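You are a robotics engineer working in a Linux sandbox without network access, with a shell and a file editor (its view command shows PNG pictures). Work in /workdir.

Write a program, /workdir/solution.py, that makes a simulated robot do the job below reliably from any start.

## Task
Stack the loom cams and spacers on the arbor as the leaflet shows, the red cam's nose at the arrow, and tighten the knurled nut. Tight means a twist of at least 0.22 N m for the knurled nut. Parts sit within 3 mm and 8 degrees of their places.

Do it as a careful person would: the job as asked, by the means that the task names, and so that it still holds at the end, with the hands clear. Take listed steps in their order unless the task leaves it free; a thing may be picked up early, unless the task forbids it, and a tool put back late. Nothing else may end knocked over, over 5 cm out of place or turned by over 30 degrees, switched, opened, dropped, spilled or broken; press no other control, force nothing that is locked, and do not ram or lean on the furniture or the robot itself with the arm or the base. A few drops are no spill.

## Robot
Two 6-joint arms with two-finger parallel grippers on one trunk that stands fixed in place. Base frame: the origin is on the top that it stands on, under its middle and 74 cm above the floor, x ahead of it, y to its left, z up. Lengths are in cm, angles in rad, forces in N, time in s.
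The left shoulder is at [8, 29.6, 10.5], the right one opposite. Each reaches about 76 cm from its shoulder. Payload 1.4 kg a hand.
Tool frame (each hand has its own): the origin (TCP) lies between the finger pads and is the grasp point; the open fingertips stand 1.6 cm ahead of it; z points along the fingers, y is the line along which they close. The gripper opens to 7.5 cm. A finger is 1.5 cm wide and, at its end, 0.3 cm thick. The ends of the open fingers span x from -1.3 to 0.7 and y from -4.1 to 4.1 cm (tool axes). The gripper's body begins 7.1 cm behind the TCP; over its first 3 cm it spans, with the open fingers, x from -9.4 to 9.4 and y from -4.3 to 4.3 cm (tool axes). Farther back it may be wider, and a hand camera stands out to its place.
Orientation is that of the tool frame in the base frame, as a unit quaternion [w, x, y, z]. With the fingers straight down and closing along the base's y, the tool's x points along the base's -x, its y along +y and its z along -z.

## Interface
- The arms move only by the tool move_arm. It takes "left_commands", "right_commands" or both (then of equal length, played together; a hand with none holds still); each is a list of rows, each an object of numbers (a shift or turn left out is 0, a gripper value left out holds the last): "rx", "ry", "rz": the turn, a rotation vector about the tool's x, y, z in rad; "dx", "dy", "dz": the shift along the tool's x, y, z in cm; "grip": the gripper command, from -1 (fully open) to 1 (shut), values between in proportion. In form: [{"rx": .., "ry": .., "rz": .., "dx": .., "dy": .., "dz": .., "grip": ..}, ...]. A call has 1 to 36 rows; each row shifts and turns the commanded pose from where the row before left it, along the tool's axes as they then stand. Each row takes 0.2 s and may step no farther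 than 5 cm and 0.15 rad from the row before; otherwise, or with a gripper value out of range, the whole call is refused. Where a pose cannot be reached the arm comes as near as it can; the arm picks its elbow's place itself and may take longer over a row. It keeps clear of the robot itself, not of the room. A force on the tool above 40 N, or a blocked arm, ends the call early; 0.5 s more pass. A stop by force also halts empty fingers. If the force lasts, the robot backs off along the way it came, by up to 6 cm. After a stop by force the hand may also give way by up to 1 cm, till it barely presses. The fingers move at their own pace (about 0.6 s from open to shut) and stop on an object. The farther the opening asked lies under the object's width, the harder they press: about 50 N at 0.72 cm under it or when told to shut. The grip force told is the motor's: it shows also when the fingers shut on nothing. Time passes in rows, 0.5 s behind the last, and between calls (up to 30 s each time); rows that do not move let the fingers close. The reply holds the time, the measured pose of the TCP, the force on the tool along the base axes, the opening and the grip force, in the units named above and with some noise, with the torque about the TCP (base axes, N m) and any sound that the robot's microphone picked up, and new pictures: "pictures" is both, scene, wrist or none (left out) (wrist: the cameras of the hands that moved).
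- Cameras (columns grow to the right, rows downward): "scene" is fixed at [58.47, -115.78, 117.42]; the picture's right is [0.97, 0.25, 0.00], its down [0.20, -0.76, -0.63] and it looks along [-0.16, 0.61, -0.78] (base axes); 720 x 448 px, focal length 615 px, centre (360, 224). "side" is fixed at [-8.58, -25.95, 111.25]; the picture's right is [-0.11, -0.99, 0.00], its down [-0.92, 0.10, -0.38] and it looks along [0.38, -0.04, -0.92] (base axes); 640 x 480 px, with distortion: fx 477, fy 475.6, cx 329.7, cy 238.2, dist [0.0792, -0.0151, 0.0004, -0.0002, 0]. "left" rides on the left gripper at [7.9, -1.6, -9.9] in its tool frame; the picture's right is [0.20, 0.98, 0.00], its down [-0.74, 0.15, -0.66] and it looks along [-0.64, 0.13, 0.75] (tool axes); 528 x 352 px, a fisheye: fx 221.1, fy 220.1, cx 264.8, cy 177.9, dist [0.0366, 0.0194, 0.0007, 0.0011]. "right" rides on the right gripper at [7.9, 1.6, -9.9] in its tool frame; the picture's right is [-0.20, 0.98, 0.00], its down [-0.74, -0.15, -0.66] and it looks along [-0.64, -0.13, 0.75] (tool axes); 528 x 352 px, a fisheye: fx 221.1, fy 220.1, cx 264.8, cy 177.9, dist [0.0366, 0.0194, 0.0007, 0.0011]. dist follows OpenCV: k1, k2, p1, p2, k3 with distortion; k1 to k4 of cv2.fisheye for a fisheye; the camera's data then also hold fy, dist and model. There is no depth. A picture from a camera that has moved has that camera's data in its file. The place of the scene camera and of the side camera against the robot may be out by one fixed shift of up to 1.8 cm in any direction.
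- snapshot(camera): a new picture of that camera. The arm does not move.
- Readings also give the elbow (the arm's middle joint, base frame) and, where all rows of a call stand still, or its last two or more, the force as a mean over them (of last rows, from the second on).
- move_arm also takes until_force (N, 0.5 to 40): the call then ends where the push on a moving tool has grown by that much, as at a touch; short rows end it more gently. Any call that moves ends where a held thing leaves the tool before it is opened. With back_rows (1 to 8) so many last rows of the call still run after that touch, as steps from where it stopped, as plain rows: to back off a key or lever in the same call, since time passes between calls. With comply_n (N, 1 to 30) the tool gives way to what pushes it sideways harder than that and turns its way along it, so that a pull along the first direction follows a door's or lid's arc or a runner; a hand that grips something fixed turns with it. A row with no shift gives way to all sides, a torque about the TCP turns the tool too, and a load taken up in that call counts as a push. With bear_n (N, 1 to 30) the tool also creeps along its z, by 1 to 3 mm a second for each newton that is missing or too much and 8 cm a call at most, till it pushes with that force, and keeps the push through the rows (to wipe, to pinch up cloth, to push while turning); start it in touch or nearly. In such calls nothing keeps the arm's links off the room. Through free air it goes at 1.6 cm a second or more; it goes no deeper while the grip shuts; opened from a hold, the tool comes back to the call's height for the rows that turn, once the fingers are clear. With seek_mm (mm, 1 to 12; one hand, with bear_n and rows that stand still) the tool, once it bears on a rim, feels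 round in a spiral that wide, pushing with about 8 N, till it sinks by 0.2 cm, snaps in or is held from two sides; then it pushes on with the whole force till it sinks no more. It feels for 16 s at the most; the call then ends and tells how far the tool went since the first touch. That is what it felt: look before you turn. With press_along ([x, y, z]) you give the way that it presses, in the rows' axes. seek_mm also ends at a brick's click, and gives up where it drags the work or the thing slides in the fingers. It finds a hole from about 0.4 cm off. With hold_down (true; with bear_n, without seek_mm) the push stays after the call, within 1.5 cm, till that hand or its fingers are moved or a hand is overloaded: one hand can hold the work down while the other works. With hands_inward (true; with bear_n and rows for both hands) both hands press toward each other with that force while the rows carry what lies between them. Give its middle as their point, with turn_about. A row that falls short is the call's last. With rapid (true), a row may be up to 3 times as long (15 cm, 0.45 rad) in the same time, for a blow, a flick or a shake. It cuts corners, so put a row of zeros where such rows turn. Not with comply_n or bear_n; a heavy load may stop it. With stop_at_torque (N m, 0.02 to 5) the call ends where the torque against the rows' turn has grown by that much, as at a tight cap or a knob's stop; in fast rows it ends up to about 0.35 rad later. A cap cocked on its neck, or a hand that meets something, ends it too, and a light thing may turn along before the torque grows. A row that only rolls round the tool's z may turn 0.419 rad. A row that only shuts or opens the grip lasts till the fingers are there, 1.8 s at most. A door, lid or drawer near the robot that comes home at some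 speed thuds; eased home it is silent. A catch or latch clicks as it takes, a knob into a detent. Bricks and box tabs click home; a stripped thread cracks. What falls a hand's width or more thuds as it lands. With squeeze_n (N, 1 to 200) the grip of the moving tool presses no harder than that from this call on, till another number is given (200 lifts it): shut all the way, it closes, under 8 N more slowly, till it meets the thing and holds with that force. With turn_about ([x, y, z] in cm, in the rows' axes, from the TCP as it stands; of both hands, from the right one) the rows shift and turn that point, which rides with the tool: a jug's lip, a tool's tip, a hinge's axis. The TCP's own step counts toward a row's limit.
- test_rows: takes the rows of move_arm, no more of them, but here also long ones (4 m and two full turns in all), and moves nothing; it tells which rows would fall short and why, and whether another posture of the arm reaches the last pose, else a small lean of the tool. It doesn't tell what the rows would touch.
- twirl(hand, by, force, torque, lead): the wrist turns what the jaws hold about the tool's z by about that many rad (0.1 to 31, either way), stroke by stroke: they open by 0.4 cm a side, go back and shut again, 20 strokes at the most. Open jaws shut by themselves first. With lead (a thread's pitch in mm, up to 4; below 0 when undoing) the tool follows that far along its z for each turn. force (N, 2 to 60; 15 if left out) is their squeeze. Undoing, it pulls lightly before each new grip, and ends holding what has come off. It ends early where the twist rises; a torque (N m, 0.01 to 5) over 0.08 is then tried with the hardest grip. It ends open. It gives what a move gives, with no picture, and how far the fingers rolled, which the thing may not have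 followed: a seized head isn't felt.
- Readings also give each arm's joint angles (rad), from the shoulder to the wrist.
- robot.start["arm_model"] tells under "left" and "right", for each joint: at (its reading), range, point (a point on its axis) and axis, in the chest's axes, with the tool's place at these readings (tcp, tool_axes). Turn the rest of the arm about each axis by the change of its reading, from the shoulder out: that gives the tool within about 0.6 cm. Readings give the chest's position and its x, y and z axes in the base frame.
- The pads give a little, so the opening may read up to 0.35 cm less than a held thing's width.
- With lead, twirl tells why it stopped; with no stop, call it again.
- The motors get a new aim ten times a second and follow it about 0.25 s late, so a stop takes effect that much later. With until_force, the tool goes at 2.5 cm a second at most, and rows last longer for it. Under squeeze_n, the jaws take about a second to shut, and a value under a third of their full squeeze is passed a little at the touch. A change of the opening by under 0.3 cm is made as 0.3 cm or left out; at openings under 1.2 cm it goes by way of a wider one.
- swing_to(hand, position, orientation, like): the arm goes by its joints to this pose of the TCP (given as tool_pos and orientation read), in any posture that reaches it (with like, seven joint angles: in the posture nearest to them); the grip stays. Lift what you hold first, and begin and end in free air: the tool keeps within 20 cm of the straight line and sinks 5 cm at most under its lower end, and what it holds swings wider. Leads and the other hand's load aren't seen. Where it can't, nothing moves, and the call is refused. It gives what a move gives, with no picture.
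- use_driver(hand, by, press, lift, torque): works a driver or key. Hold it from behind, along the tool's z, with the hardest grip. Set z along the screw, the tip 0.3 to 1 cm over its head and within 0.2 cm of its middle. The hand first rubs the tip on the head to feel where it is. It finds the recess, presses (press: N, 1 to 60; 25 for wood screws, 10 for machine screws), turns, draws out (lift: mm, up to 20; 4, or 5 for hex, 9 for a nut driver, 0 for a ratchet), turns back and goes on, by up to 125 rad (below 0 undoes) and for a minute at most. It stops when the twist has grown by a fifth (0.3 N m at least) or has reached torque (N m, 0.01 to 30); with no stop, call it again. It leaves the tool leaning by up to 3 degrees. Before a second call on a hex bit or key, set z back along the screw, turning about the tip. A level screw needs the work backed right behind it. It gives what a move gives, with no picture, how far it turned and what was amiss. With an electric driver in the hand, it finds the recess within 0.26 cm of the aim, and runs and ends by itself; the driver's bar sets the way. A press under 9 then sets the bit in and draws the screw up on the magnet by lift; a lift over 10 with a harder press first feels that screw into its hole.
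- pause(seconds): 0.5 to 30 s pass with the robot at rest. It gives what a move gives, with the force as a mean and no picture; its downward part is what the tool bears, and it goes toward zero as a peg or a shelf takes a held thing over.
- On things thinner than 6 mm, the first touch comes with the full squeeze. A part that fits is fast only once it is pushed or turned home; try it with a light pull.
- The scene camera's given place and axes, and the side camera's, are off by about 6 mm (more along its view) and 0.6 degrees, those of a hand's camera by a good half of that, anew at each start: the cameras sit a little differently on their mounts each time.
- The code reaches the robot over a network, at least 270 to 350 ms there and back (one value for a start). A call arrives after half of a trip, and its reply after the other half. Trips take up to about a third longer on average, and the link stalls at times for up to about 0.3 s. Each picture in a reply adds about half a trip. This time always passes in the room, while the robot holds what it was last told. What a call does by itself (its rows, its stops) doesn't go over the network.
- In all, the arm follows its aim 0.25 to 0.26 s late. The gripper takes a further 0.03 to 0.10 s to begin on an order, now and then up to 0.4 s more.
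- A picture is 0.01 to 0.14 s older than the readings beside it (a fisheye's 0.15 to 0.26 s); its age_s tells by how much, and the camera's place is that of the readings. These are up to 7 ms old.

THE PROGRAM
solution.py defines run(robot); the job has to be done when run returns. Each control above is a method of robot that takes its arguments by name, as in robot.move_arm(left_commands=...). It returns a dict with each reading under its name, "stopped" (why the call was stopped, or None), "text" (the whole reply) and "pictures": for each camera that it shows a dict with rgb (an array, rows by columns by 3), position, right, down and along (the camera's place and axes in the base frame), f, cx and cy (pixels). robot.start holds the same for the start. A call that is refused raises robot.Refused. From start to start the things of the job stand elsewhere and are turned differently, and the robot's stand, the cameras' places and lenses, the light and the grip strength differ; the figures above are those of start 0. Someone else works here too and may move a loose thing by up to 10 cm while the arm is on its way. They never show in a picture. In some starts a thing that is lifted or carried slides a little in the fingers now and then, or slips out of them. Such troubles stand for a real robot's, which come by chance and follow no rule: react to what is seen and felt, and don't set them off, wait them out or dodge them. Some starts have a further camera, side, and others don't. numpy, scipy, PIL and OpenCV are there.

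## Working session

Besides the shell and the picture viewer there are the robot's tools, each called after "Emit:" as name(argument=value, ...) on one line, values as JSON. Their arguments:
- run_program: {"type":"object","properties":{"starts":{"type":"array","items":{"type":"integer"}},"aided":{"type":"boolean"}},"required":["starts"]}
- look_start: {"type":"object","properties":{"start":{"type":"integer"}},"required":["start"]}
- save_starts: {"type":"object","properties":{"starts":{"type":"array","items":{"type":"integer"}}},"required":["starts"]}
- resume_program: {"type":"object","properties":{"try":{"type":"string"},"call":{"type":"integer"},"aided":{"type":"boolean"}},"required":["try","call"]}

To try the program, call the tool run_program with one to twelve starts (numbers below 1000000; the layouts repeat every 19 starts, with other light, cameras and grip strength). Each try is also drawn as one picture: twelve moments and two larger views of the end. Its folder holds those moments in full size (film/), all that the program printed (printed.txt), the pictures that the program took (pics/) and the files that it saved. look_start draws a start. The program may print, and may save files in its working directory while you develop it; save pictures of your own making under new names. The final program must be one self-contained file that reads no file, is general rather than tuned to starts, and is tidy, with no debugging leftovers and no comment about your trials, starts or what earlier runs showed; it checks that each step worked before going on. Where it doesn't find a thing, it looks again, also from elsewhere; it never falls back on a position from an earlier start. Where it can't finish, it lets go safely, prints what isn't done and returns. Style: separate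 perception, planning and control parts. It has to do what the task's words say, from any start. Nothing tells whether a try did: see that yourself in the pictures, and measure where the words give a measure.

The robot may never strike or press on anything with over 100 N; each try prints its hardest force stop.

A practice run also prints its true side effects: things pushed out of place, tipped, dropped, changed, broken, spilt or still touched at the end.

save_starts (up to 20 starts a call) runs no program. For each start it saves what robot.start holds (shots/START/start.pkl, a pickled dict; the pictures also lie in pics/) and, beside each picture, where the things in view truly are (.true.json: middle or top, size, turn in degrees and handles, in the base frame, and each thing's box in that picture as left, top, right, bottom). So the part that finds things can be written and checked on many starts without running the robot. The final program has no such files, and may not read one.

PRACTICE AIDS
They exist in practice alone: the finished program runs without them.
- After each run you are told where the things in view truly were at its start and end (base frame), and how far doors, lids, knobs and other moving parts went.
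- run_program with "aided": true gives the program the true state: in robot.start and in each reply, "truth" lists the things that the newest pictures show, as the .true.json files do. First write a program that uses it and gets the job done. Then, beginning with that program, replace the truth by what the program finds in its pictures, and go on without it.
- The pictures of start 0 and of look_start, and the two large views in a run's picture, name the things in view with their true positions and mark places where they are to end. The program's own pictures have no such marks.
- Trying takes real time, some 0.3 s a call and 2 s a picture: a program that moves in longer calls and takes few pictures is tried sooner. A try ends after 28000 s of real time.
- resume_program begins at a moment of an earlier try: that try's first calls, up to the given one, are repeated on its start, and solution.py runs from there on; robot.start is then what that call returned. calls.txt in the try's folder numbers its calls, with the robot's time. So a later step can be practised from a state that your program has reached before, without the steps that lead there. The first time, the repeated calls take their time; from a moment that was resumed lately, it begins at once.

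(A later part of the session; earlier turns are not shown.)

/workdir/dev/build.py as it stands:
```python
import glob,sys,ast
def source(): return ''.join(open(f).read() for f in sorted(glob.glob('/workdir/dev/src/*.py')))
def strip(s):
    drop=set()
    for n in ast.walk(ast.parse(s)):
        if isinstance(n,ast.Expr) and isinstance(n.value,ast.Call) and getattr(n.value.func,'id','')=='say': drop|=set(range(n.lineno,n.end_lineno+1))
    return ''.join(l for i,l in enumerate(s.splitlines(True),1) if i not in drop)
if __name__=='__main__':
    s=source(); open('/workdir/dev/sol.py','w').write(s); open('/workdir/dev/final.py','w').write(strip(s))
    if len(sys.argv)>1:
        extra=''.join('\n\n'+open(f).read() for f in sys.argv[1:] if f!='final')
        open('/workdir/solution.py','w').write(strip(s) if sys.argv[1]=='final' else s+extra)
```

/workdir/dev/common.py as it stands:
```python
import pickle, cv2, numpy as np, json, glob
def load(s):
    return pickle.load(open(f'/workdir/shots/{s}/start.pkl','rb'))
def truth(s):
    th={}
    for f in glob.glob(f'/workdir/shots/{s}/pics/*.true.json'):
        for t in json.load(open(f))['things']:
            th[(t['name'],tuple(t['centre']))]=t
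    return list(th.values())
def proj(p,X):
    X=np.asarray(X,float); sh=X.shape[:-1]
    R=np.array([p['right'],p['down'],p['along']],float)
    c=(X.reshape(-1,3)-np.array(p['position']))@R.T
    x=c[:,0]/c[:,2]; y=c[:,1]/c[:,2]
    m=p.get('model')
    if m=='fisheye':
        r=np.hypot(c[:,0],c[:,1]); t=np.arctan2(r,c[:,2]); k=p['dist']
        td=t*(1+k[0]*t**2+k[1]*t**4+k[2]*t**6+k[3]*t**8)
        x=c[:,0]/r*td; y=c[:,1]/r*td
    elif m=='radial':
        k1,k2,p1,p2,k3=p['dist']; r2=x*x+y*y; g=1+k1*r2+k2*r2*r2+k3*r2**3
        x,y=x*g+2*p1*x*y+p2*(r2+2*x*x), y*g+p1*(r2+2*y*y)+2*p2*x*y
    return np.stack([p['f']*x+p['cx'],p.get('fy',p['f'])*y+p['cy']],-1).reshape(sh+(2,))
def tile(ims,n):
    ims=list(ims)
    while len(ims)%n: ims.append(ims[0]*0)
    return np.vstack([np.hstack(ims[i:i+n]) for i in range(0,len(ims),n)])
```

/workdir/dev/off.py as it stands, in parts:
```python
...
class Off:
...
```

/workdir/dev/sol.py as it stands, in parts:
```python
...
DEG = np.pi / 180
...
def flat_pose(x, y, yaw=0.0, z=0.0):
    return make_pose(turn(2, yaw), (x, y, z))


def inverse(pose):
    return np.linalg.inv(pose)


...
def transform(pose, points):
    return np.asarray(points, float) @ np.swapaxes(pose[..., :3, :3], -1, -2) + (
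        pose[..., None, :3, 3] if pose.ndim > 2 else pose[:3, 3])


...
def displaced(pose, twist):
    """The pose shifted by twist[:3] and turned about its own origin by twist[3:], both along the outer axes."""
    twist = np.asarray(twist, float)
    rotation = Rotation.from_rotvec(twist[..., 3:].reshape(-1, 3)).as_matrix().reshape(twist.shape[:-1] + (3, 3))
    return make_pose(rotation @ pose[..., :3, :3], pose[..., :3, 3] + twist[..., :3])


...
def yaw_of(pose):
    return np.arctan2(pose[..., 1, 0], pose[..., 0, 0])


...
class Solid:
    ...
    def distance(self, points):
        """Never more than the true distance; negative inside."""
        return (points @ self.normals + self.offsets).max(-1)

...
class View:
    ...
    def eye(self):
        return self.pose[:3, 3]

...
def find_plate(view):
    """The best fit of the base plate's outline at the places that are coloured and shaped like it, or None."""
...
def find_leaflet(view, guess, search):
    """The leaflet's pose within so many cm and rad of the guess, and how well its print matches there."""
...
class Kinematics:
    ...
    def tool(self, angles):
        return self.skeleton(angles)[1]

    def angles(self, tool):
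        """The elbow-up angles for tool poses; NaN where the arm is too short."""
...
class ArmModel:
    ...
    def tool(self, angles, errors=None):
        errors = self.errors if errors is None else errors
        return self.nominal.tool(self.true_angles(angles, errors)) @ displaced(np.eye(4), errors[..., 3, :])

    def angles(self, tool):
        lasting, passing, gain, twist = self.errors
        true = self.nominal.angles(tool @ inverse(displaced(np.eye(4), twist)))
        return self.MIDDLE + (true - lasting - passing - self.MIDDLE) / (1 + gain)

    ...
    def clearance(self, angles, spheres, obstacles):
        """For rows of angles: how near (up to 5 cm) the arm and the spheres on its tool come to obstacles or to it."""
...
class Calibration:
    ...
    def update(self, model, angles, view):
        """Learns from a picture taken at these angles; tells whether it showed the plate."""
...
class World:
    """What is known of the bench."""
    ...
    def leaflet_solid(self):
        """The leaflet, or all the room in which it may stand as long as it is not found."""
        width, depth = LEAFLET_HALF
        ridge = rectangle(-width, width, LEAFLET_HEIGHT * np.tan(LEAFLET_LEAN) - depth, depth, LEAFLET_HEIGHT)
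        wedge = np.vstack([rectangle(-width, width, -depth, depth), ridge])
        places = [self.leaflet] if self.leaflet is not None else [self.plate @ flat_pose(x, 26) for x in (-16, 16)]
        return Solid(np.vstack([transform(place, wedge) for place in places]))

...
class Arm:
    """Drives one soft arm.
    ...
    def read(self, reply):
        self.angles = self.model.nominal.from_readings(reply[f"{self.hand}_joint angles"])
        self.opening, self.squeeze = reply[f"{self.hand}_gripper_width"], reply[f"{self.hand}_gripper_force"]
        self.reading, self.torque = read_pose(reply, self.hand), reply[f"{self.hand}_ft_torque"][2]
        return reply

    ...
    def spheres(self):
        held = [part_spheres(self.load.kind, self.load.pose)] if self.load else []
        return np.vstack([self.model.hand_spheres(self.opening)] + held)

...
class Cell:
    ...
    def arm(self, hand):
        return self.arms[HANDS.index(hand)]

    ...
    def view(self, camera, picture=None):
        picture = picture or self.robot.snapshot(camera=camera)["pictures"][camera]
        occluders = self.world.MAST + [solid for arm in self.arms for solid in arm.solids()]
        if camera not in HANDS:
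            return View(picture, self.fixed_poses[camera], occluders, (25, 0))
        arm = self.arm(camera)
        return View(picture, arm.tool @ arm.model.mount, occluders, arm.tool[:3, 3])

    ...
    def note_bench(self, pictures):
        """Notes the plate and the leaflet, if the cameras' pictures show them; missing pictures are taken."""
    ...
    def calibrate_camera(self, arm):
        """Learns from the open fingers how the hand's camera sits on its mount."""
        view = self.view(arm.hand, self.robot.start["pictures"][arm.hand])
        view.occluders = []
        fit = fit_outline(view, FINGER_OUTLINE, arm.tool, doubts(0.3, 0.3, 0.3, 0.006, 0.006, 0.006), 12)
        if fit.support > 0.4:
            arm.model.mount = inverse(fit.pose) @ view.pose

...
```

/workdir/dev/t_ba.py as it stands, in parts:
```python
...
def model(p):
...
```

```bash
cd /workdir; cat dev/src/b_see.py
```

```text
# ======================================================================================================================
# PERCEPTION
# ======================================================================================================================

class View:
    """One picture, scaled so that the table is white, with its camera and the solids that hide parts of it."""
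    GAMMA = 1.6

    def __init__(self, picture, pose, occluders, focus):
        self.lens, self.pose, self.on_hand = picture, pose, picture.get("model") == "fisheye"
        self.occluders = [solid for solid in occluders if solid.distance(self.eye) > 0.5]
        self.image = picture["rgb"].astype(np.float32)
        around = np.stack(np.meshgrid(*[np.arange(-24, 25, 3.0)] * 2, [0.0]), -1).reshape(-1, 3) + (*focus[:2], 0)
        table = around[self.sees(around)]
        white = np.median(self.colours(table) if len(table) > 20 else self.image.reshape(-1, 3), 0)
        self.image = (self.image / np.maximum(white, 1).astype(np.float32)) ** self.GAMMA

    @property
    def eye(self):
        return self.pose[:3, 3]

    @staticmethod
    def told_pose(picture):
        axes = np.array([picture["right"], picture["down"], picture["along"]]).T
        return make_pose(Rotation.from_matrix(axes).as_matrix(), picture["position"])

    def project(self, points):
        x, y, z = np.moveaxis((points - self.eye) @ self.pose[:3, :3], -1, 0)
        k = self.lens.get("dist")
        if self.on_hand:
            out = np.hypot(x, y) + 1e-9
            angle = np.arctan2(out, z)
            scale = angle * np.polyval([*k[::-1], 1], angle ** 2) / out
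            x, y = x * scale, y * scale
        else:
            x, y = x / np.maximum(z, 1e-3), y / np.maximum(z, 1e-3)
            if k is not None:
                r2 = np.minimum(x * x + y * y, 2)
                scale = np.polyval([k[4], k[1], k[0], 1], r2)
                x, y = (x * scale + 2 * k[2] * x * y + k[3] * (r2 + 2 * x * x),
                        y * scale + 2 * k[3] * x * y + k[2] * (r2 + 2 * y * y))
        focal = self.lens["f"], self.lens.get("fy", self.lens["f"])
        return np.stack([x, y], -1) * focal + (self.lens["cx"], self.lens["cy"])

    def frames(self, points):
        """Whether points lie inside the picture."""
        pixels, size = self.project(points), np.array(self.image.shape[1::-1])
        inside = ((pixels > 3) & (pixels < size - 4)).all(-1)
        if self.on_hand:
            inside &= length(pixels - size / 2) < size[0] / 2 - 10
        return inside

    def sees(self, points, margin=0.2):
        seen = self.frames(points)
        for solid in self.occluders:
            seen[seen] = ~solid.hides(self.eye, points[seen], margin)
        return seen

    def behind(self, solids):
        """The same view with more things that hide others."""
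        view = copy.copy(self)
        view.occluders = self.occluders + [solid for solid in solids if solid.distance(self.eye) > 0.5]
        return view

    def sample(self, pixels, image=None):
        image = self.image if image is None else image
        grid = np.clip(pixels, -9, 9999).astype(np.float32).reshape(len(pixels), -1, 2)
        values = cv2.remap(image, grid, None, cv2.INTER_LINEAR, borderMode=cv2.BORDER_REPLICATE)
        return values.reshape(pixels.shape[:-1] + image.shape[2:])

    def colours(self, points):
        return self.sample(self.project(points))

    def pixels_per_cm(self, point):
        return self.lens["f"] / length(point - self.eye)


@dataclass
class Outline:
    """Points on a thing's edges.  Going along an edge, the side that has more of the contrast lies to the left."""
    points: np.ndarray
    tangents: np.ndarray
    contrasts: np.ndarray  # weights of red, green and blue; zeros where any change of colour counts
    walls: np.ndarray  # depth of the wall under a point: where it faces the camera, its foot is the edge

    @classmethod
    def along(cls, corners, contrast=(0, 0, 0), wall=0.0, spacing=0.35):
        points, tangents = [], []
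        for start, step in zip(np.asarray(corners, float), np.diff(corners, axis=0)):
            count = max(1, int(length(step) / spacing))
            points += [start + step * (i + 1) / (count + 1) for i in range(count)]
            tangents += [step / length(step)] * count
        count = len(points)
        return cls(np.array(points), np.array(tangents), np.tile(contrast, (count, 1)), np.full(count, wall))

    def __add__(self, other):
        return Outline(*map(np.concatenate, zip(astuple(self), astuple(other))))

    def moved(self, pose):
        return replace(self, points=transform(pose, self.points), tangents=self.tangents @ pose[:3, :3].T)

    def colourless(self):
        return replace(self, contrasts=0 * self.contrasts)

    def seen_from(self, eye):
        facing = (np.cross(self.tangents, (0, 0, 1)) * (eye - self.points)).sum(1) > 0
        return self.points - np.outer(facing * self.walls, (0, 0, 1))


@dataclass
class Fit:
    """A fitted pose, the share of the outline that is in sight, and the share of that which lies on edges."""
    pose: np.ndarray
    in_sight: float
    support: float
    covariance: np.ndarray


def find_edges(view, points, tangents, contrasts, reach):
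    """For each outline point, the best edge across it within so many pixels: its pixel, normal and strength."""
    pixels = view.project(points)
    along = view.project(points + 0.01 * tangents) - pixels
    along /= length(along)[:, None] + 1e-12
    across = along[:, ::-1] * (-1, 1)
    steps = np.arange(-reach - 3, reach + 3.1, 0.5)
    line = pixels[:, None] + steps[:, None] * across[:, None]
    profile = np.mean([view.sample(line + side * along[:, None]) for side in (-1, 0, 1)], 0)
    slope = -2 * gaussian_filter1d(profile, 1.6, axis=1, order=1)
    strength = np.where(contrasts.any(1)[:, None], (slope * contrasts[:, None]).sum(2), length(slope) / 1.7)
    before, here, after = strength[:, :-2], strength[:, 1:-1], strength[:, 2:]
    steps = steps[1:-1]
    peaks = np.where((here >= before) & (here >= after) & (abs(steps) <= reach + 0.5), here, 0)
    best = np.arange(len(points)), (peaks * np.exp(-0.5 * (steps / reach) ** 2)).argmax(1)
    bend = np.minimum(before[best] - 2 * here[best] + after[best], -1e-6)
    offset = steps[best[1]] + 0.25 * np.clip((before[best] - after[best]) / bend, -2, 2)
    return pixels + offset[:, None] * across, across, peaks[best]


def doubts(*spreads):
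    """The covariance of independent errors."""
    return np.diag(np.square(spreads))


def fit_outline(view, outline, guess, doubt, reach=8.0, start=None):
    """Moves an outline onto the picture's edges.  doubt is the guess's covariance, as a twist in its own axes."""
    nudges, prior = np.vstack([np.zeros(6), 1e-4 * np.eye(6)]), np.linalg.inv(doubt)
    twist = np.zeros(6) if start is None else twist_between(np.eye(4), inverse(guess) @ start)
    for width in [*np.geomspace(max(reach, 2.5), 2, 3 + int(reach / 4)), 2]:
        pose = guess @ displaced(np.eye(4), twist)
        local = outline.seen_from(transform(inverse(pose), view.eye))
        points = transform(pose, local)
        seen = view.sees(points)
        edges, across, strength = find_edges(view, points, outline.tangents @ pose[:3, :3].T, outline.contrasts, width)
        used = seen & (strength > 0.02)
        if used.sum() < 6:
            return Fit(guess, seen.mean(), 0.0, doubt)
        for _ in range(3):
            pixels = view.project(transform(guess @ displaced(np.eye(4), twist + nudges), local[used]))
            misses = ((pixels - edges[used]) * across[used]).sum(-1)
            slopes = (misses[1:] - misses[0]) / 1e-4
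            weights = np.minimum(strength[used] / 0.06, 1) / ((width / 3) ** 2 + 2 * misses[0] ** 2)
            information = (slopes * weights) @ slopes.T + prior
            twist -= np.linalg.solve(information, (slopes * weights) @ misses[0] + prior @ twist)
    support = (abs(misses[0]) < 1.0).sum() / seen.sum()
    return Fit(guess @ displaced(np.eye(4), twist), seen.mean(), support, np.linalg.inv(information))


DARK, PALE, TEAL = (-0.33, -0.33, -0.33), (0.6, 0.1, 0.3), (-1.6, 1.3, 0.3)
TINTS = {RED: (1, -0.5, -0.5), YELLOW: (0.5, 0.5, -1), GREEN: (-0.5, 1, -0.5), BLUE: (-0.5, -0.5, 1),
         SPACER: (0.2, 0, -2), COLLAR: DARK, NUT: (0, 0, 0)}


def rim(kind, z=0.0, inset=0.0):
    """A part's outer edge, anticlockwise."""
    if not kind.is_cam:
        return arc(kind.radius - inset, z)
    back = arc(kind.radius - inset, z, start=FLANK, end=2 * np.pi - FLANK, pieces=28)
    return np.vstack([back, arc(NOSE_RADIUS - inset, z, (NOSE_CENTRE, 0), -FLANK, FLANK, 10), back[:1]])


def part_outline(kind):
    top, bore, tint = kind.height, kind.bore, TINTS.get(kind)
    if kind.is_cam:
        return (Outline.along(rim(kind, top, 0.05), tint)
                + Outline.along(rectangle(-bore, bore, -bore, bore, top)[::-1], tint))
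    if kind.name == NUT.name:
        face = kind.radius if kind is NUT else BOSS_RADIUS
        return Outline.along(arc(face - 0.03, top)) + Outline.along(arc(bore, top, pieces=20), DARK)
    return Outline.along(rim(kind, top, 0.02), tint, top) + Outline.along(arc(bore, top, pieces=20))


def plate_outline():
    """The plate's edge, label, arrow, flange and bolts."""
    (x, y), z = PLATE_HALF, PLATE_TOP
    arrow = [(4.87, -0.5), (6.18, -0.5), (6.18, -1.41), (7.92, 0), (6.18, 1.41), (6.18, 0.5), (4.87, 0.5), (4.87, -0.5)]
    outline = (Outline.along(rectangle(-x, x, -y, y, z - 0.16), TEAL, spacing=0.5)
               + Outline.along(rectangle(-3.515, 3.515, -5.3, -3.59, z)[:4], PALE)
               + Outline.along([(*corner, z) for corner in arrow], PALE)
               + Outline.along(arc(2.565, 1.92), PALE))
    for bolt in itertools.product((-7, 7), (-4, 4)):
        outline += Outline.along(arc(0.5, 1.73, bolt, pieces=10), PALE)
    return outline


def arbor_outline():
    """The shank's edges and the top of the stud."""
    outline = Outline.along(arc(0.4, STUD_TOP, pieces=14))
    for corner in itertools.product((-SHANK_HALF, SHANK_HALF), repeat=2):
        outline += Outline.along([(*corner, HUB_TOP + 0.4), (*corner, SHANK_TOP - 0.5)], spacing=0.7)
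    return outline


def finger_outline():
    """The edges of the open fingers as a hand's camera sees them, in the tool's frame."""
    edge = np.array([(-4.16, 3.75, -4.0), (-0.52, 3.75, 1.23), (0.7, 3.9, 1.6), (0.8, 4.15, -0.2), (0.95, 4.33, -1.94),
                     (1.27, 5.38, -5.3)])
    return Outline.along(edge[::-1], DARK) + Outline.along(edge * (1, -1, 1), DARK)


OUTLINES = {kind: part_outline(kind) for kind in (*KINDS, UPTURNED_NUT)}
PLATE_OUTLINE, ARBOR_OUTLINE, FINGER_OUTLINE = plate_outline(), arbor_outline(), finger_outline()


def fit_part(view, kind, guess, doubt, reach, start=None):
    """Fits a part's outline.  The metal parts mirror what is round them, so in the end any edge counts for them."""
    fit = fit_outline(view, OUTLINES[kind], guess, doubt, reach, start)
    return fit if kind.is_cam else fit_outline(view, OUTLINES[kind].colourless(), guess, doubt, 3, fit.pose)


class TopView:
    """A square of a level plane, cut from a picture and seen from straight above."""

    def __init__(self, view, centre, half_size, z, cell):
        self.cell, steps = cell, np.arange(-half_size, half_size, cell)
        self.points = np.stack(np.meshgrid(centre[0] + steps, centre[1] + steps, [z]), -1)[:, :, 0]
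        image = np.where(view.frames(self.points)[..., None], view.colours(self.points), np.float32(1))
        self.hue, saturation, value = cv2.split(cv2.cvtColor(image, cv2.COLOR_RGB2HSV))
        self.saturation, self.brightness = saturation * value / (value + 0.06), image.mean(2)

    def tinted(self, hue, tolerance, saturation):
        """How far each cell has this hue, from 0 to 1."""
        off = abs((self.hue - hue + 180) % 360 - 180)
        return np.clip((tolerance - off) / 6, 0, 1) * np.clip(1.6 * self.saturation / saturation - 0.6, 0, 1)

    def mean_over(self, values, figure, without=None):
        """The mean of the values over a convex figure set down at each cell, leaving out a figure within it."""
        half = int(abs(figure[:, :2]).max() / self.cell) + 2
        kernel = np.zeros((2 * half + 1,) * 2, np.uint8)
        for corners, ink in ((figure, 255), (without, 0)):
            if corners is not None:
                cv2.fillConvexPoly(kernel, np.int32(np.round(16 * (corners[:, :2] / self.cell + half))), ink, shift=4)
        return cv2.filter2D(values, -1, np.float32(kernel) / kernel.sum())

    def ring(self, values, inner, outer):
        return self.mean_over(values, arc(outer), arc(inner) if inner else None)

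    def peaks(self, scores, least, apart):
        """The cells of the local maxima, highest first."""
        tops = np.argwhere((scores >= maximum_filter(scores, int(2 * apart / self.cell) + 1)) & (scores > least))
        return sorted(map(tuple, tops), key=lambda cell: -scores[cell])


def find_plate(view):
    """The best fit of the base plate's outline at the places that are coloured and shaped like it, or None."""
    top = TopView(view, (20, 0), 60, PLATE_TOP, 0.5)
    teal = top.tinted(158, 28, 0.3)
    face = rectangle(-PLATE_HALF[0], PLATE_HALF[0], -PLATE_HALF[1], PLATE_HALF[1])
    yaws = np.arange(0, np.pi, 6 * DEG)
    scores = np.array([top.mean_over(teal, face @ spin.T) - top.mean_over(teal, 1.4 * face @ spin.T, face @ spin.T)
                       for spin in turn(2, yaws)])
    doubt = doubts(1.5, 1.5, 1.0, 0.06, 0.06, 0.15) if view.on_hand else doubts(1.5, 1.5, 1e-3, 1e-4, 1e-4, 0.15)
    fits = []
    for cell in top.peaks(scores.max(0), 0.15, 4)[:3]:
        point, yaw = top.points[cell], yaws[scores[:, cell[0], cell[1]].argmax()]
        fits += [fit_outline(view, PLATE_OUTLINE, flat_pose(*point[:2], yaw + half_turn), doubt,
                             1.2 * view.pixels_per_cm(point)) for half_turn in (0, np.pi)]
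    return max(fits, key=lambda fit: fit.support * fit.in_sight ** 0.5, default=None)


# How dark the leaflet's print is, in squares of 2 cm.
LEAFLET_PRINT = np.array([list(row) for row in """
    011111111100000000000 101112000110001200000 001001000110001200011 056420032010320003200 276760344224542034420
    002430123134444202310 200034000230003400032 001100041000110003100 104300243101430015310 344310234114430023410
    322144100221210122210 101011000100630265561 006500032006763387772 014400033016675387782 244311343111232232231
    """.split()], float)


def find_leaflet(view, guess, search):
    """The leaflet's pose within so many cm and rad of the guess, and how well its print matches there."""
    across, up = (grid.ravel() for grid in np.meshgrid(np.arange(-20, 21, 2.0), np.arange(29.4, 0, -2.0)))
    sheet = np.stack([across, up * np.sin(LEAFLET_LEAN) - LEAFLET_HALF[1], up * np.cos(LEAFLET_LEAN)], -1)
    darkness = -cv2.GaussianBlur(view.image.mean(2) ** (1 / view.GAMMA), (0, 0), 0.6 * view.pixels_per_cm(guess[:3, 3]))
    steps = np.array([2, 2, 4 * DEG])
    for _ in range(3):
        x, y, yaw = np.meshgrid(*[np.arange(-most, most + step / 2, step) for most, step in zip(search, steps)])
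        poses = guess @ make_pose(turn(2, yaw.ravel()), np.c_[x.ravel(), y.ravel(), 0 * x.ravel()])
        points = transform(poses, sheet)
        seen = view.sees(points)
        pair = [np.where(seen, values - (values * seen).sum(1, keepdims=True) / (seen.sum(1, keepdims=True) + 1e-9), 0)
                for values in (view.sample(view.project(points), darkness), LEAFLET_PRINT.ravel())]
        scores = (pair[0] * pair[1]).sum(1) / (length(pair[0]) * length(pair[1]) + 1e-9) * seen.mean(1) ** 0.4
        guess, search, steps = poses[scores.argmax()], steps, steps / 2
    return guess, scores.max()


@dataclass(eq=False)
class Part:
    """A loose part as a camera saw it, with a measure from 0 to 1 of how sure that is."""
    kind: Kind
    pose: np.ndarray
    certainty: float = 1.0
    seen_closely: bool = False

    @property
    def trust(self):
        return self.certainty * (2 if self.seen_closely else 1)

    @property
    def middle(self):
        return transform(self.pose, (0, 0, self.kind.height / 2))

    @property
    def askew(self):
        """Whether it leans on something or stands on its edge."""
        return tilt_of(self.pose) > 10 * DEG

    @property
    def stands(self):
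        return tilt_of(self.pose) > 65 * DEG

    def best_seen_from(self):
        """The directions from which a camera tells it best: above, but before either face for a standing cam."""
        if self.stands and self.kind.is_cam:
            return 0.8 * UP + 0.6 * np.outer((1, -1), self.pose[:3, 2])
        return [UP]

    def discs(self):
        """The middles of its round body and of a cam's nose."""
        half = self.kind.height / 2
        return transform(self.pose, [(0, 0, half), (NOSE_CENTRE * self.kind.is_cam, 0, half)])[:, :2]

    def overlaps(self, other):
        return length(self.discs()[:, None] - other.discs()).min() < 2.0


def best_fit(view, kind, guesses, doubt):
    """The best of a part's fits from several guesses."""
    return max((fit_part(view, kind, guess, doubt, 0.6 * view.pixels_per_cm(guess[:3, 3])) for guess in guesses),
               key=lambda fit: fit.support)


def doubt_of(kind, shift, height, tilt, yaw):
    """The covariance of a part's pose; a ring's yaw is left alone."""
    return doubts(shift, shift, height, tilt, tilt, yaw if kind.is_cam else 1e-3)


def fit_askew(view, kind, fit, guesses):
    """The given fit of a part or, if it is poor, a clearly better one about these guesses with any tilt."""
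    if fit.support >= 0.75:
        return fit
    other = best_fit(view, kind, guesses, doubt_of(kind, 0.6, 0.4, 0.15, 0.3))
    return other if other.support > max(fit.support + 0.15, 0.75) else fit


def leaning_all_round(pose):
    return displaced(pose, np.c_[np.tile((0, 0, 0.7), (6, 1)), 25 * DEG * bearing(np.arange(0, 360, 60) * DEG)])


def may_lean(kind, place, resting_height):
    """Loose parts may lean on each other; the nut is the last of them, so it needs an edge on the bench."""
    heights = [resting_height(point) for point in transform(place, arc(kind.radius + 1, pieces=12))]
    return kind is not NUT or np.ptp(heights) != 0


def is_upturned(view, fit):
    """Whether the nut lies upside down, given its fit as an upright one."""
    return best_fit(view, UPTURNED_NUT, [fit.pose], doubt_of(NUT, 0.3, 0.3, 0.02, 0)).support > max(fit.support, 0.7)


CLOSE_RANGE = 30  # within it a hand's camera tells a part from what merely looks like one
SURE = 0.3  # the certainty from which a part is taken to be real
HUES = {RED: (-2, 22), YELLOW: (54, 24), GREEN: (137, 17), BLUE: (230, 22), SPACER: (38, 26)}


def likeness(top, kind):
    """How much the cells of a top view look like the middle of such a part."""
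    if kind is NUT:
        face, bore = top.ring(top.brightness, 0.9, 1.4), top.ring(top.brightness, 0, 0.3)
        darkest = -maximum_filter(-cv2.blur(top.brightness, (3, 3)), footprint=ring_cells(0.9, 1.3, top.cell))
        return (darkest - bore) / face * np.clip(2 - top.ring(top.saturation, 0.7, 1.5) / 0.16, 0, 1)
    if kind is COLLAR:
        face, table = top.ring(top.brightness, 1.1, 2.1), top.ring(top.brightness, 2.7, 3.4)
        return (1 - face / table) * np.clip(2 - top.ring(top.saturation, 1.1, 2.1) / 0.2, 0, 1)
    tinted = top.tinted(*HUES[kind], 0.5)
    return (top.ring(tinted, 1.15, kind.radius) - top.ring(tinted, kind.radius + 0.6, kind.radius + 1.2)
            - 0.3 * top.ring(tinted, 0, 0.6))


def ring_cells(inner, outer, cell):
    steps = np.arange(-int(outer / cell), int(outer / cell) + 1) * cell
    return (np.hypot(*np.meshgrid(steps, steps)) >= inner) & (np.hypot(*np.meshgrid(steps, steps)) <= outer)


def nose_direction(top, kind, cell):
    yaws = np.arange(0, 2 * np.pi, 10 * DEG)
    nose = cv2.blur(top.tinted(*HUES[kind], 0.5), (int(1.6 / top.cell) | 1,) * 2)
    around = NOSE_CENTRE / top.cell * bearing(yaws)[:, :2] + cell[::-1]
    columns, rows = np.int32(np.round(around)).clip(0, len(nose) - 1).T
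    return yaws[nose[rows, columns].argmax()]


def on_edge(kind, lowest):
    """The pose of a part that stands on its rim at its own bearing lowest, with its top facing along x."""
    return make_pose(turn(1, 90 * DEG) @ turn(2, -lowest), (-kind.height / 2, 0, kind.radius))


def find_standing_rings(view, top, kind, resting_height):
    """Round parts that stand on their edges: lone oblong patches of brass, black or knurl, seen from close by."""
    grey = np.clip(2 - top.saturation / 0.2, 0, 1)
    if kind is NUT:
        light = view.image.mean(2) ** (1 / view.GAMMA) + 0.1
        ripple = cv2.blur(abs(cv2.blur(light, (2, 2)) / cv2.blur(light, (6, 6)) - 1), (3, 3))
        marks = grey * np.minimum(view.sample(view.project(top.points), ripple) / 0.06, 1)
    elif kind is COLLAR:
        marks = grey * np.clip((0.5 - top.brightness) / 0.2, 0, 1)
    else:
        marks = top.tinted(*HUES[kind], 0.5)
    scores = top.ring(marks, 0, min(kind.height, 1.2)) - 2 * top.ring(marks, kind.radius + 0.8, kind.radius + 1.6)
    spins = turn(2, np.arange(0, 180, 10) * DEG)
    filled = np.array([top.mean_over(marks, rectangle(-0.6, 0.6, -2.2, 2.2) @ spin.T) for spin in spins])
    for cell, place in places_of(view, top, top.peaks(scores, 0.5, 2.5), kind.radius, resting_height):
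        ray, spin = view.eye - place[:3, 3], spins[filled[:, cell[0], cell[1]].argmax()]
        if length(ray) < CLOSE_RANGE:
            pose = place @ make_pose(spin, (0, 0, 0)) @ on_edge(kind, 90 * DEG)
            yield Part(kind, pose, SURE + (scores[cell] - 0.66) / 2, ray[2] > 0.88 * length(ray))


def find_standing_cams(view, top, kind, resting_height, doubt):
    """Cams that stand on a flank: patches of their colour that fit their outline as it is seen from aside."""
    stats, middles = cv2.connectedComponentsWithStats(np.uint8(top.tinted(*HUES[kind], 0.5) > 0.5))[2:]
    areas = stats[:, cv2.CC_STAT_AREA] * top.cell ** 2
    cells = [(int(row), int(column)) for column, row in middles[(areas > 4) & (areas < 70)]]
    for _, place in places_of(view, top, cells, 2.0, resting_height):
        ray, fits = view.eye - place[:3, 3], []
        for flank, aside in itertools.product((FLANK, -FLANK), np.arange(-66, 67, 22) * DEG):
            stance = on_edge(kind, flank)
            stance = shifted(stance, -transform(stance, (1.0, 0, kind.height)) * (1, 1, 0))
            guess = place @ flat_pose(0, 0, np.arctan2(ray[1], ray[0]) + aside)
            fit = fit_outline(view, OUTLINES[kind].moved(stance), guess, doubt, 0.6 * view.pixels_per_cm(guess[:3, 3]))
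            fits.append(replace(fit, pose=fit.pose @ stance))
        fit = max(fits, key=lambda fit: fit.support)
        if fit.support > 0.8 and fit.pose[:3, 2] @ ray > 0.25 * length(ray):
            yield Part(kind, fit.pose, fit.support * fit.in_sight ** 0.5, view.on_hand and length(ray) < CLOSE_RANGE)


def places_of(view, top, cells, height, resting_height):
    """Those cells that may show a part's point at this height, each with the place on the bench under that point."""
    for cell in cells:
        ray, z = top.points[cell] - view.eye, resting_height(top.points[cell])
        middle = view.eye + ray * (z + height - view.eye[2]) / ray[2]
        if not np.isnan(z) and -ray[2] > 0.3 * length(ray) and view.sees(middle[None])[0]:
            yield cell, flat_pose(*middle[:2], 0, z)


def find_parts(view, centre, half_size, resting_height, fallen=None):
    """The loose parts in a square of the table.

    resting_height gives NaN for places where no part can lie.  Parts of the fallen kind may lie any way up.
    """
    top, found = TopView(view, centre, half_size, 1.2, 0.2), []
    for kind in KINDS:
        scores = likeness(top, kind)
        doubt = doubt_of(kind, 0.6, 0.45, 0.02, 0.3) if view.on_hand else doubt_of(kind, 0.6, 1e-3, 1e-4, 0.3)
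        places = places_of(view, top, top.peaks(scores, 0.15, 1.5), kind.height, resting_height)
        for cell, place in itertools.islice(places, 6):
            guess = place @ flat_pose(0, 0, nose_direction(top, kind, cell) if kind.is_cam else 0)
            close = view.on_hand and length(place[:3, 3] - view.eye) < CLOSE_RANGE
            seen_as = kind
            if close:
                fit = best_fit(view, kind, [guess], doubt)
                if kind is fallen is NUT and is_upturned(view, fit):
                    seen_as, fit = UPTURNED_NUT, best_fit(view, UPTURNED_NUT, [guess], doubt)
                if kind is fallen and may_lean(kind, place, resting_height):
                    fit = fit_askew(view, seen_as, fit, leaning_all_round(guess))
            else:
                fit = fit_outline(view, OUTLINES[kind], guess, doubt, 0.6 * view.pixels_per_cm(place[:3, 3]))
            found.append(Part(seen_as, fit.pose, min(scores[cell], 1) * fit.support * fit.in_sight ** 0.5, close))
        if kind is fallen and kind.is_cam:
            found += find_standing_cams(view, top, kind, resting_height, doubt)
    found.sort(key=lambda part: -part.certainty * (1.5 if part.kind.is_cam else 1))
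    if fallen in (SPACER, COLLAR, NUT) and view.on_hand:
        found += find_standing_rings(view, top, fallen, resting_height)
    kept = []
    for part in found:
        if part.certainty > 0.2 and not any(part.overlaps(other) for other in kept):
            kept.append(part)
    return kept
```

```bash
cd /workdir; ls runs/033_start13 | head -30; head -40 runs/033_start13/calls.txt; cat dev/off.py; cat dev/t_leaf4.py; cat dev/t_lf.py; cat dev/e8.py; cat dev/rec.py
```

```text
calls.txt
film
film.png
log.pkl
pics
pics0.pkl
pics1.pkl
printed.txt
say.txt
solution.py
1 5.5 s move_arm
2 10.2 s move_arm
3 10.5 s snapshot
4 11.1 s snapshot
5 11.7 s snapshot
6 22.7 s move_arm
7 24.0 s move_arm
8 32.1 s move_arm
9 34.5 s move_arm
10 36.8 s move_arm
11 40.1 s move_arm
12 40.5 s snapshot
13 43.1 s move_arm
14 45.4 s move_arm
15 53.5 s move_arm
16 61.5 s move_arm
17 64.4 s move_arm
18 64.8 s snapshot
19 73.7 s move_arm
20 77.9 s move_arm
21 78.3 s snapshot
22 87.5 s move_arm
23 90.8 s move_arm
24 91.3 s snapshot
25 100.0 s move_arm
26 108.0 s move_arm
27 108.4 s snapshot
28 117.5 s move_arm
29 122.4 s move_arm
30 122.7 s snapshot
31 125.3 s snapshot
32 135.7 s move_arm
33 141.2 s move_arm
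34 141.5 s snapshot
35 151.6 s move_arm
36 159.6 s move_arm
37 161.6 s move_arm
38 162.1 s snapshot
39 166.8 s move_arm
40 167.2 s snapshot
import sys,glob,pickle,types; sys.path.insert(0,'/workdir/dev')
from sol import *
import sol
from vw import loadlog
from common import tile
np.set_printoptions(precision=2,suppress=True,linewidth=200)
sol.say=lambda *a,**k:None
class Off:
    def __init__(s,run):
        s.run=run; s.log,s.N=loadlog(run); s.J=Job(types.SimpleNamespace(start=s.log[0][2]))
        s.lines=open((glob.glob(f'/workdir/runs/{run}/say.txt')+glob.glob(f'/workdir/runs/{run}*/say.txt'))[0]).read().split('\n')
    def at(s,call,k=None):
        J=s.J; W=J.world; S=[n for n in (s.N if k is None else s.N[:k]) if n[1]=='state' and n[0]<=call][-1][2]; pp=lambda p:None if p is None else Part((*KINDS,UPTURNED_NUT)[p[0]],*p[1:])
        W.plate,W.leaflet,W.parts,W.stack=S['plate'],S['leaflet'],[pp(p) for p in S['parts']],[KINDS[k] for k in S['stack']]; J.cell.calibration.covariance=S['cov'].copy(); J.cell.fixed_poses=S['fixed']
        last=[r for _,_,r in s.log[:call+1] if 'left_joint angles' in r][-1]
        for a,x in zip(J.cell.arms,S['arms']):
            a.model.errors,a.model.mount,a.play,a.slack,a.aim,a.rest,a.load=x['errors'].copy(),x['mount'],x['play'],x['slack'],x['aim'],x['rest'],pp(x['load']); a.read(last)
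        j=call
        while not s.log[j][2].get('pictures'): j-=1
        cam,pic=list(s.log[j][2]['pictures'].items())[0]; s.truth=s.log[j][2].get('truth'); s.arm=J.cell.arm(cam) if cam in HANDS else None
        return J.cell.view(cam,pic)
    def views(s,what):
        plans={int(l.split()[0]):l.split()[3] for l in s.lines if ' plan ' in l}
        for k,n in enumerate(s.N):
            if n[1]=='view' and n[2].split()[2]==what:
                ks=[c for c in plans if c<=n[0]]; yield (plans[max(ks)] if ks else None),n,s.at(n[0],k)
def overlay(view,shows,crop=40,size=220,text=''):
    sc=size/(2*crop); im=cv2.resize(np.ascontiguousarray(view.lens['rgb'][:,:,::-1]),None,fx=sc,fy=sc,interpolation=cv2.INTER_CUBIC); c=None
    for O,pose in shows:
        P=transform(pose,O.seen_from(transform(inverse(pose),view.eye))); U=view.project(P); c=U.mean(0) if c is None else c
        for u in U[view.sees(P)]:
            x,y=np.round((u+.5)*sc-.5).astype(int)
            if 0<=x<im.shape[1]-1 and 0<=y<im.shape[0]-1: im[y:y+2,x:x+2]=(255,0,255)
    im=cv2.getRectSubPix(im,(size,size),tuple(map(float,c*sc))); cv2.putText(im,text,(3,12),0,.4,(0,0,255)); return im
from off import *
O=Off('029_start13'); tr=flat_pose(54.6,3.5,-131*DEG)
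v=O.at(35); W=O.J.world; C=O.J.cell
print('told',View.told_pose(O.log[0][2]['pictures']['scene'])[:3,3],'fixed',C.fixed_poses['scene'][:3,3],'plate',W.plate[:2,3],yaw_of(W.plate)/DEG,'leaf',W.leaflet[:2,3],yaw_of(W.leaflet)/DEG)
last=[r for _,_,r in O.log[:27] if 'left_joint angles' in r][-1]
for a in C.arms: a.read(last)
v=C.view('scene',O.log[26][2]['pictures']['scene'])
f=find_plate(v); print('plate in scene',f.pose[:2,3],f.support)
pose,m=find_leaflet(v,W.plate@flat_pose(0,31),(22,10,16*DEG)); print(pose[:2,3],m, find_leaflet(v,tr,(0.1,0.1,0.01))[0][:2,3],find_leaflet(v,tr,(0.1,0.1,0.01))[1])
im=cv2.resize(np.ascontiguousarray(v.lens['rgb'][:,:,::-1]),None,fx=2,fy=2,interpolation=cv2.INTER_CUBIC)
for P,col in ((pose,(255,0,255)),(tr,(0,200,0))):
    sheet=np.array([(x,u*np.sin(LEAFLET_LEAN)-LEAFLET_HALF[1],u*np.cos(LEAFLET_LEAN)) for x,u in ((-21,0),(21,0),(21,30.4),(-21,30.4))])
    cv2.polylines(im,[np.int32(v.project(transform(P,sheet))*2)],True,col,1)
cv2.imwrite('/tmp/a.png',im)
from off import *
O=Off('029_start13'); O.at(35); C=O.J.cell; W=O.J.world; print('est',W.leaflet[:2,3],yaw_of(W.leaflet)/DEG,'plate',W.plate[:2,3])
T=World(W.plate,flat_pose(54.6,3.5,-131*DEG)); L=T.leaflet_solid()
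for j in [*range(1,10),*range(149,155),*range(689,697)]:
    n,k,r=O.log[j]
    if j>35: O.at(j); 
    if n!='move_arm': print(j,n); continue
    a=C.arm(list(k)[0].split('_')[0]); prev=[r for _,_,r in O.log[:j] if 'left_joint angles' in r][-1]; a.read(prev); cmd=a.reading; A=[]
    for row in list(k.values())[0]:
        cmd=cmd@displaced(np.eye(4),[row.get(x,0) for x in Arm.STEP_KEYS]); A.append(a.model.nominal.angles(cmd))
    A=np.array(A); a.read(r); sp=a.spheres(); d=L.distance(transform(a.model.tool(A),sp[:,:3]))-sp[:,3]; i,s=np.unravel_index(d.argmin(),d.shape)
    print(j,a.hand,len(A),'clear',a.model.clearance(A,sp,[L]).min().round(2),'est',a.model.clearance(A,sp,[W.leaflet_solid()]).min().round(2),'row',i,'sphere',sp[s],'in leaflet',transform(inverse(T.leaflet)@a.model.tool(A[i]),sp[s,:3]),r['stopped'])
real_run=run; real_init=Job.__init__
def init(s,robot):
    global JOB
    real_init(s,robot); JOB=s
Job.__init__=init
def run(robot):
    robot.start['pictures'].pop('side',None)
    R=Recorder(robot)
    try: real_run(R)
    except Exception: print(traceback.format_exc()[-600:])
    print('calls',len(R.log)); R.save()
import pickle, time, traceback, os
np.set_printoptions(precision=2, suppress=True, linewidth=200)
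REC=None
class Recorder:
    def __init__(s, robot):
        global REC
        s.robot=robot; s.start=robot.start; s.Refused=robot.Refused; s.log=[('start',{},robot.start)]; s.notes=[]; s.lines=[]; REC=s
    def __getattr__(s, name):
        def call(**k):
            r=getattr(s.robot,name)(**k); s.log.append((name,k,r))
            if r.get('stopped') or 'sound' in r.get('text','').lower() or 'heard' in r.get('text','').lower(): say('CALL',name,r.get('stopped'),[l for l in r['text'].split('\n') if 'sound' in l.lower() or 'heard' in l.lower()])
            return r
        return call
    def note(s,*a): s.notes.append((len(s.log)-1,*a))
    def save(s):
        P=[]
        for _,_,r in s.log:
            for p in (r.get('pictures') or {}).values():
                if not isinstance(p['rgb'],int): P.append(cv2.imencode('.png',p['rgb'])[1].tobytes()); p['rgb']=len(P)-1
        for i in range(0,len(P),50): pickle.dump(P[i:i+50],open(f'pics{i//50}.pkl','wb'))
        pickle.dump((s.log,s.notes),open('log.pkl','wb')); open('say.txt','w').write('\n'.join(s.lines)+'\n')
def say(*a,view=None,show=()):
    if REC is None: return
    t=[r.get('t') for _,_,r in REC.log[-3:] if r.get('t') is not None]
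    line=f"{len(REC.log)-1} t{t[-1] if t else 0:.0f} "+' '.join(f'{x:.2f}' if isinstance(x,(float,np.floating)) else str(np.r_[x[:3],x[3:]/DEG]) if isinstance(x,np.ndarray) and x.shape==(6,) else str(x) for x in a); REC.lines.append(line)
    if JOB is not None and JOB.world.plate is not None: REC.note('state',get_state(JOB))
    if view is not None:
        pts=[]
        for O,pose in show:
            P=transform(pose,O.seen_from(transform(inverse(pose),view.eye))); pts.append((view.project(P),view.sees(P)))
        REC.note('view',line,view.pose.copy(),pts,[p for _,p in show])
JOB=None
def get_state(J):
    W=J.world; pp=lambda p:None if p is None else ((*KINDS,UPTURNED_NUT).index(p.kind),p.pose.copy(),p.certainty,p.seen_closely)
    return dict(plate=W.plate,leaflet=W.leaflet,parts=[pp(p) for p in W.parts],stack=[KINDS.index(k) for k in W.stack],cov=J.cell.calibration.covariance.copy(),fixed=dict(J.cell.fixed_poses),
        arms=[dict(errors=a.model.errors.copy(),mount=a.model.mount,play=a.play,slack=a.slack,aim=a.aim,rest=a.rest,load=pp(a.load)) for a in J.cell.arms])
def restore(R,run,call):
    import glob
    log,N=pickle.load(open(glob.glob(f'/workdir/runs/{run}*/log.pkl')[0],'rb')); now=R.robot.start; st=log[0][2]
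    for p in st['pictures'].values(): p['rgb']=cv2.imdecode(np.frombuffer(p['rgb'],np.uint8),1)
    R.start=st; R.log[0]=('start',{},st); J=Job(R); S=[n for n in N if n[1]=='state' and n[0]<=call][-1][2]; W=J.world; pp=lambda p:None if p is None else Part((*KINDS,UPTURNED_NUT)[p[0]],*p[1:])
    W.plate,W.leaflet,W.parts,W.stack=S['plate'],S['leaflet'],[pp(p) for p in S['parts']],[KINDS[k] for k in S['stack']]; J.cell.calibration.covariance=S['cov']; J.cell.fixed_poses=S['fixed']
    last=[r for _,_,r in log[:call+1] if 'left_joint angles' in r][-1]
    for a,s in zip(J.cell.arms,S['arms']):
        a.model.errors,a.model.mount,a.play,a.slack,a.aim,a.rest,a.load=s['errors'],s['mount'],s['play'],s['slack'],s['aim'],s['rest'],pp(s['load']); a.read(last)
    global JOB; JOB=J
    return J
```

```bash
cd /workdir; export OMP_NUM_THREADS=1 OPENBLAS_NUM_THREADS=1; python dev/build.py >/dev/null; cat runs/033_start13/printed.txt | head -30; head -20 runs/033_start13/say.txt; cat dev/e9.py | head -40; cat > dev/t_33.py <<'E'
from off import *
O=Off('033_start13'); C=O.J.cell; W=O.J.world
tr=flat_pose(54.5,3.4,-131*DEG)
for a in C.arms: C.calibrate_camera(a)
def upto(j):
    last=[r for _,_,r in O.log[:j+1] if 'left_joint angles' in r][-1]
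    for a in C.arms: a.read(last)
upto(0); C.note_bench(O.log[0][2]['pictures']); print('after start',W.plate,W.leaflet)
upto(5); pics={}
for j in (3,4,5): pics.update(O.log[j][2]['pictures'])
print(pics.keys())
C.note_bench(pics); print('plate',W.plate[:2,3],yaw_of(W.plate)/DEG,'leaflet',None if W.leaflet is None else (W.leaflet[:2,3],yaw_of(W.leaflet)/DEG),C.leaflet_trust)
for cam,p in pics.items():
    v=C.view(cam,p); f=find_plate(v); pose,m=find_leaflet(v,W.plate@flat_pose(0,31),(22,10,16*DEG))
    print(cam,'plate',None if f is None else (f.pose[:3,3],round(f.support,2),round(f.in_sight,2)),'leaf',pose[:2,3],yaw_of(pose)/DEG,m)
L=World(W.plate,tr).leaflet_solid()
for j in range(1,12):
    n,k,r=O.log[j]
    if n!='move_arm': print(j,n); continue
    a=C.arm(list(k)[0].split('_')[0]); upto(j-1); cmd=a.reading; A=[]
    for row in list(k.values())[0]:
        cmd=cmd@displaced(np.eye(4),[row.get(x,0) for x in Arm.STEP_KEYS]); A.append(a.model.nominal.angles(cmd))
    A=np.array(A); a.read(r); sp=a.spheres(); d=L.distance(transform(a.model.tool(A),sp[:,:3]))-sp[:,3]; i,s=np.unravel_index(d.argmin(),d.shape)
    print(j,a.hand,len(A),'clear',a.model.clearance(A,sp,[L]).min().round(2),'est',a.model.clearance(A,sp,[W.leaflet_solid()]).min().round(2),'row',i,'sphere',sp[s],'in leaflet',transform(inverse(tr)@a.model.tool(A[i]),sp[s,:3]),r['stopped'])
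print([ (t['name'],t.get('middle',t.get('top'))) for t in O.log[0][2].get('truth',[])])
E
cd dev; python t_33.py
```

```text
On looking at the plate: the right arm is held back by something.
On looking at the plate: the right arm is held back by something.

                                  ~~~~^^^
  File "solution.py", line 2137, in flip
    arm=H.take(part,g); part=H.set_down(arm,spot); J.cell.look(arm); truth('flip')
                                                                     ~~~~~^^^^^^^^
  File "solution.py", line 2131, in truth
    W=JOB.world; T=[r for _,_,r in REC.log if r.get('truth')][-1]['truth']; say('TRUTH',tag,[(t['name'][:6],t['centre'],t['yaw'],t['tilt']) for t in T if 'leaf' not in t['name'] and 3<t.get('tilt',0)<170])
                   ~~~~~~~~~~~~~~~~~~~~~~~~~~~~~~~~~~~~~~~~~~^^^^
IndexError: list index out of range

calls 256
40 t167 no flip
42 t171 plan red cam [43.36 29.89 -0.01] 0.21 False left 12.00 None
45 t178 sight red cam 1.00 1.00 [ 0.01 -0.    0.05  0.09  0.13  0.23] 0.04
47 t181 sight red cam 1.00 1.00 [-0.04  0.   -0.06  0.18  0.08  0.02] -0.02
47 t181 miss 1.80 [ 0.03 -0.08 -0.07]
49 t183 sight red cam 1.00 1.00 [ 0.    0.02 -0.07  0.36 -0.17  0.01] -0.09
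49 t183 miss 0 [ 0.01 -0.05 -0.02]
50 t186 grip 4.51 60.30
52 t188 load 1.00 True [-0.03  0.    0.01  0.41 -0.4  -0.4 ] [ -11.85    2.      3.1     0.98   -1.98 -175.51]
55 t203 load 1.00 True [-0.05 -0.01  0.05  0.21  0.03 -0.44] [ 0.62 -0.55 16.81  2.63  1.1   0.28]
58 t207 load 0.98 True [-0.04 -0.01  0.04  0.12 -0.1  -0.46] [-0.04  0.06 14.51  0.08 -0.09 -0.25]
58 t207 centre 14.45 [-0.07  0.01 -0.06  0.12 -0.    0.25] lean 0.12
59 t210 down 13.20 0 0.08
62 t212 load 0.98 True [-0.06 -0.01  0.07 -0.05  0.03 -0.38] [-0.07 -0.13 12.48 -0.29  0.02  0.19]
62 t212 centre 12.60 [ 0.04 -0.14  0.12 -0.22 -0.2  -0.19] lean 0.30
65 t215 load 1.00 True [-0.06 -0.01  0.07  0.12 -0.   -0.4 ] [-0.14  0.22 12.88  0.7   0.12  0.16]
65 t215 centre 12.60 [-0.25  0.05 -0.28  0.4   0.59 -0.16] lean 0.71
68 t219 load 0.98 True [-0.05 -0.01  0.07  0.07 -0.03 -0.43] [ 0.06 -0.03 12.66  0.26 -0.04 -0.11]
68 t219 centre 12.60 [ 0.06  0.02 -0.06  0.21  0.16  0.11] lean 0.26
69 t221 down 11.10 0 0.13
real_run=run; real_init=Job.__init__; real_step=Job.do_step
def init(s,robot):
    global JOB,RNG
    real_init(s,robot); JOB=s; RNG=np.random.default_rng(int(abs(robot.start['left_tool_pos'][0])*1000))
Job.__init__=init
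def truth(tag):
    W=JOB.world; T=[r for _,_,r in REC.log if r.get('truth')][-1]['truth']; say('TRUTH',tag,[(t['name'][:6],t['centre'],t['yaw'],t['tilt']) for t in T if 'leaf' not in t['name'] and 3<t.get('tilt',0)<170])
def flip(J):
    H=J.handler; part=J.cell.find(J.kind); P=J.planner(part)
    if J.kind.is_cam: P.pitches=np.where(abs(abs(P.yaws-np.pi)-16*DEG)<.01,P.pitches,0)
    c,g,spot=P.plan_upending(part.pose)
    if not np.isfinite(c): return say('no flip')
    arm=H.take(part,g); part=H.set_down(arm,spot); J.cell.look(arm); truth('flip')
    part.pose=flat_pose(*part.pose[:2,3]+RNG.normal(0,2,2)); part.certainty=SURE if J.kind is not SPACER else 1
    J.world.fallen.add(J.kind); say('SABOTAGE flip',J.kind.name)
def do_step(J):
    try:
        if J.step in (0,2,4,5,6,7,8): flip(J)
    except Trouble as e: say('TROUBLE in sabotage',e); J.recover(); J.world.fallen.add(J.kind)
    real_step(J)
Job.do_step=do_step
def run(robot):
    robot.start['pictures'].pop('side',None)
    R=Recorder(robot)
    try: real_run(R)
    except Exception: print(traceback.format_exc()[-600:])
    print('calls',len(R.log)); R.save()
after start None None
dict_keys(['scene', 'left', 'right'])
plate [31.09 23.34] -134.95464121687877 leaflet (array([59.44,  3.61]), np.float64(-130.95464121687877)) 0.8834405267828885
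scene plate (array([37.39, 59.23, -0.  ]), np.float64(0.41), np.float64(0.16)) leaf [59.44  3.61] -130.95464121687877 0.8834405267828885
left plate (array([31.09, 23.34, -0.28]), np.float64(0.9), np.float64(1.0)) leaf [51.96  4.53] -130.95464121687877 0.6506765956453594
right plate None leaf [53.38  7.95] -123.95464121687877 0.5895635310925857
1 left 19 clear 5.0 est 5.0 row 0 sphere [-8.   -5.19 -7.2   1.6 ] in leaflet [-11.27 -18.81  20.31] None
2 left 19 clear 5.0 est 5.0 row 0 sphere [-0.3  -4.02  1.2   0.3 ] in leaflet [ -6.12 -25.06  20.13] None
3 snapshot
4 snapshot
5 snapshot
6 left 36 clear 5.0 est 5.0 row 0 sphere [-8.   -5.19 -7.2   1.6 ] in leaflet [ 10.76 -26.25  31.83] None
7 left 2 clear 5.0 est 5.0 row 0 sphere [  8.5  -1.7 -10.6   1.8] in leaflet [  3.23 -62.28  28.28] None
8 right 36 clear -0.79 est 2.33 row 10 sphere [-8.  -5.2 -7.2  1.6] in leaflet [21.42  2.87 23.31] None
9 right 7 clear 5.0 est 5.0 row 0 sphere [ 0.35 -4.03  1.3   0.3 ] in leaflet [ 10.73 -17.05  18.62] None
10 right 7 clear 5.0 est 5.0 row 6 sphere [ 0.35 -4.02  1.3   0.3 ] in leaflet [  9.73 -12.26  20.28] None
11 right 12 clear 5.0 est 5.0 row 0 sphere [ 0.35 -4.02  1.3   0.3 ] in leaflet [  8.26 -17.94  18.01] None
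[]
```

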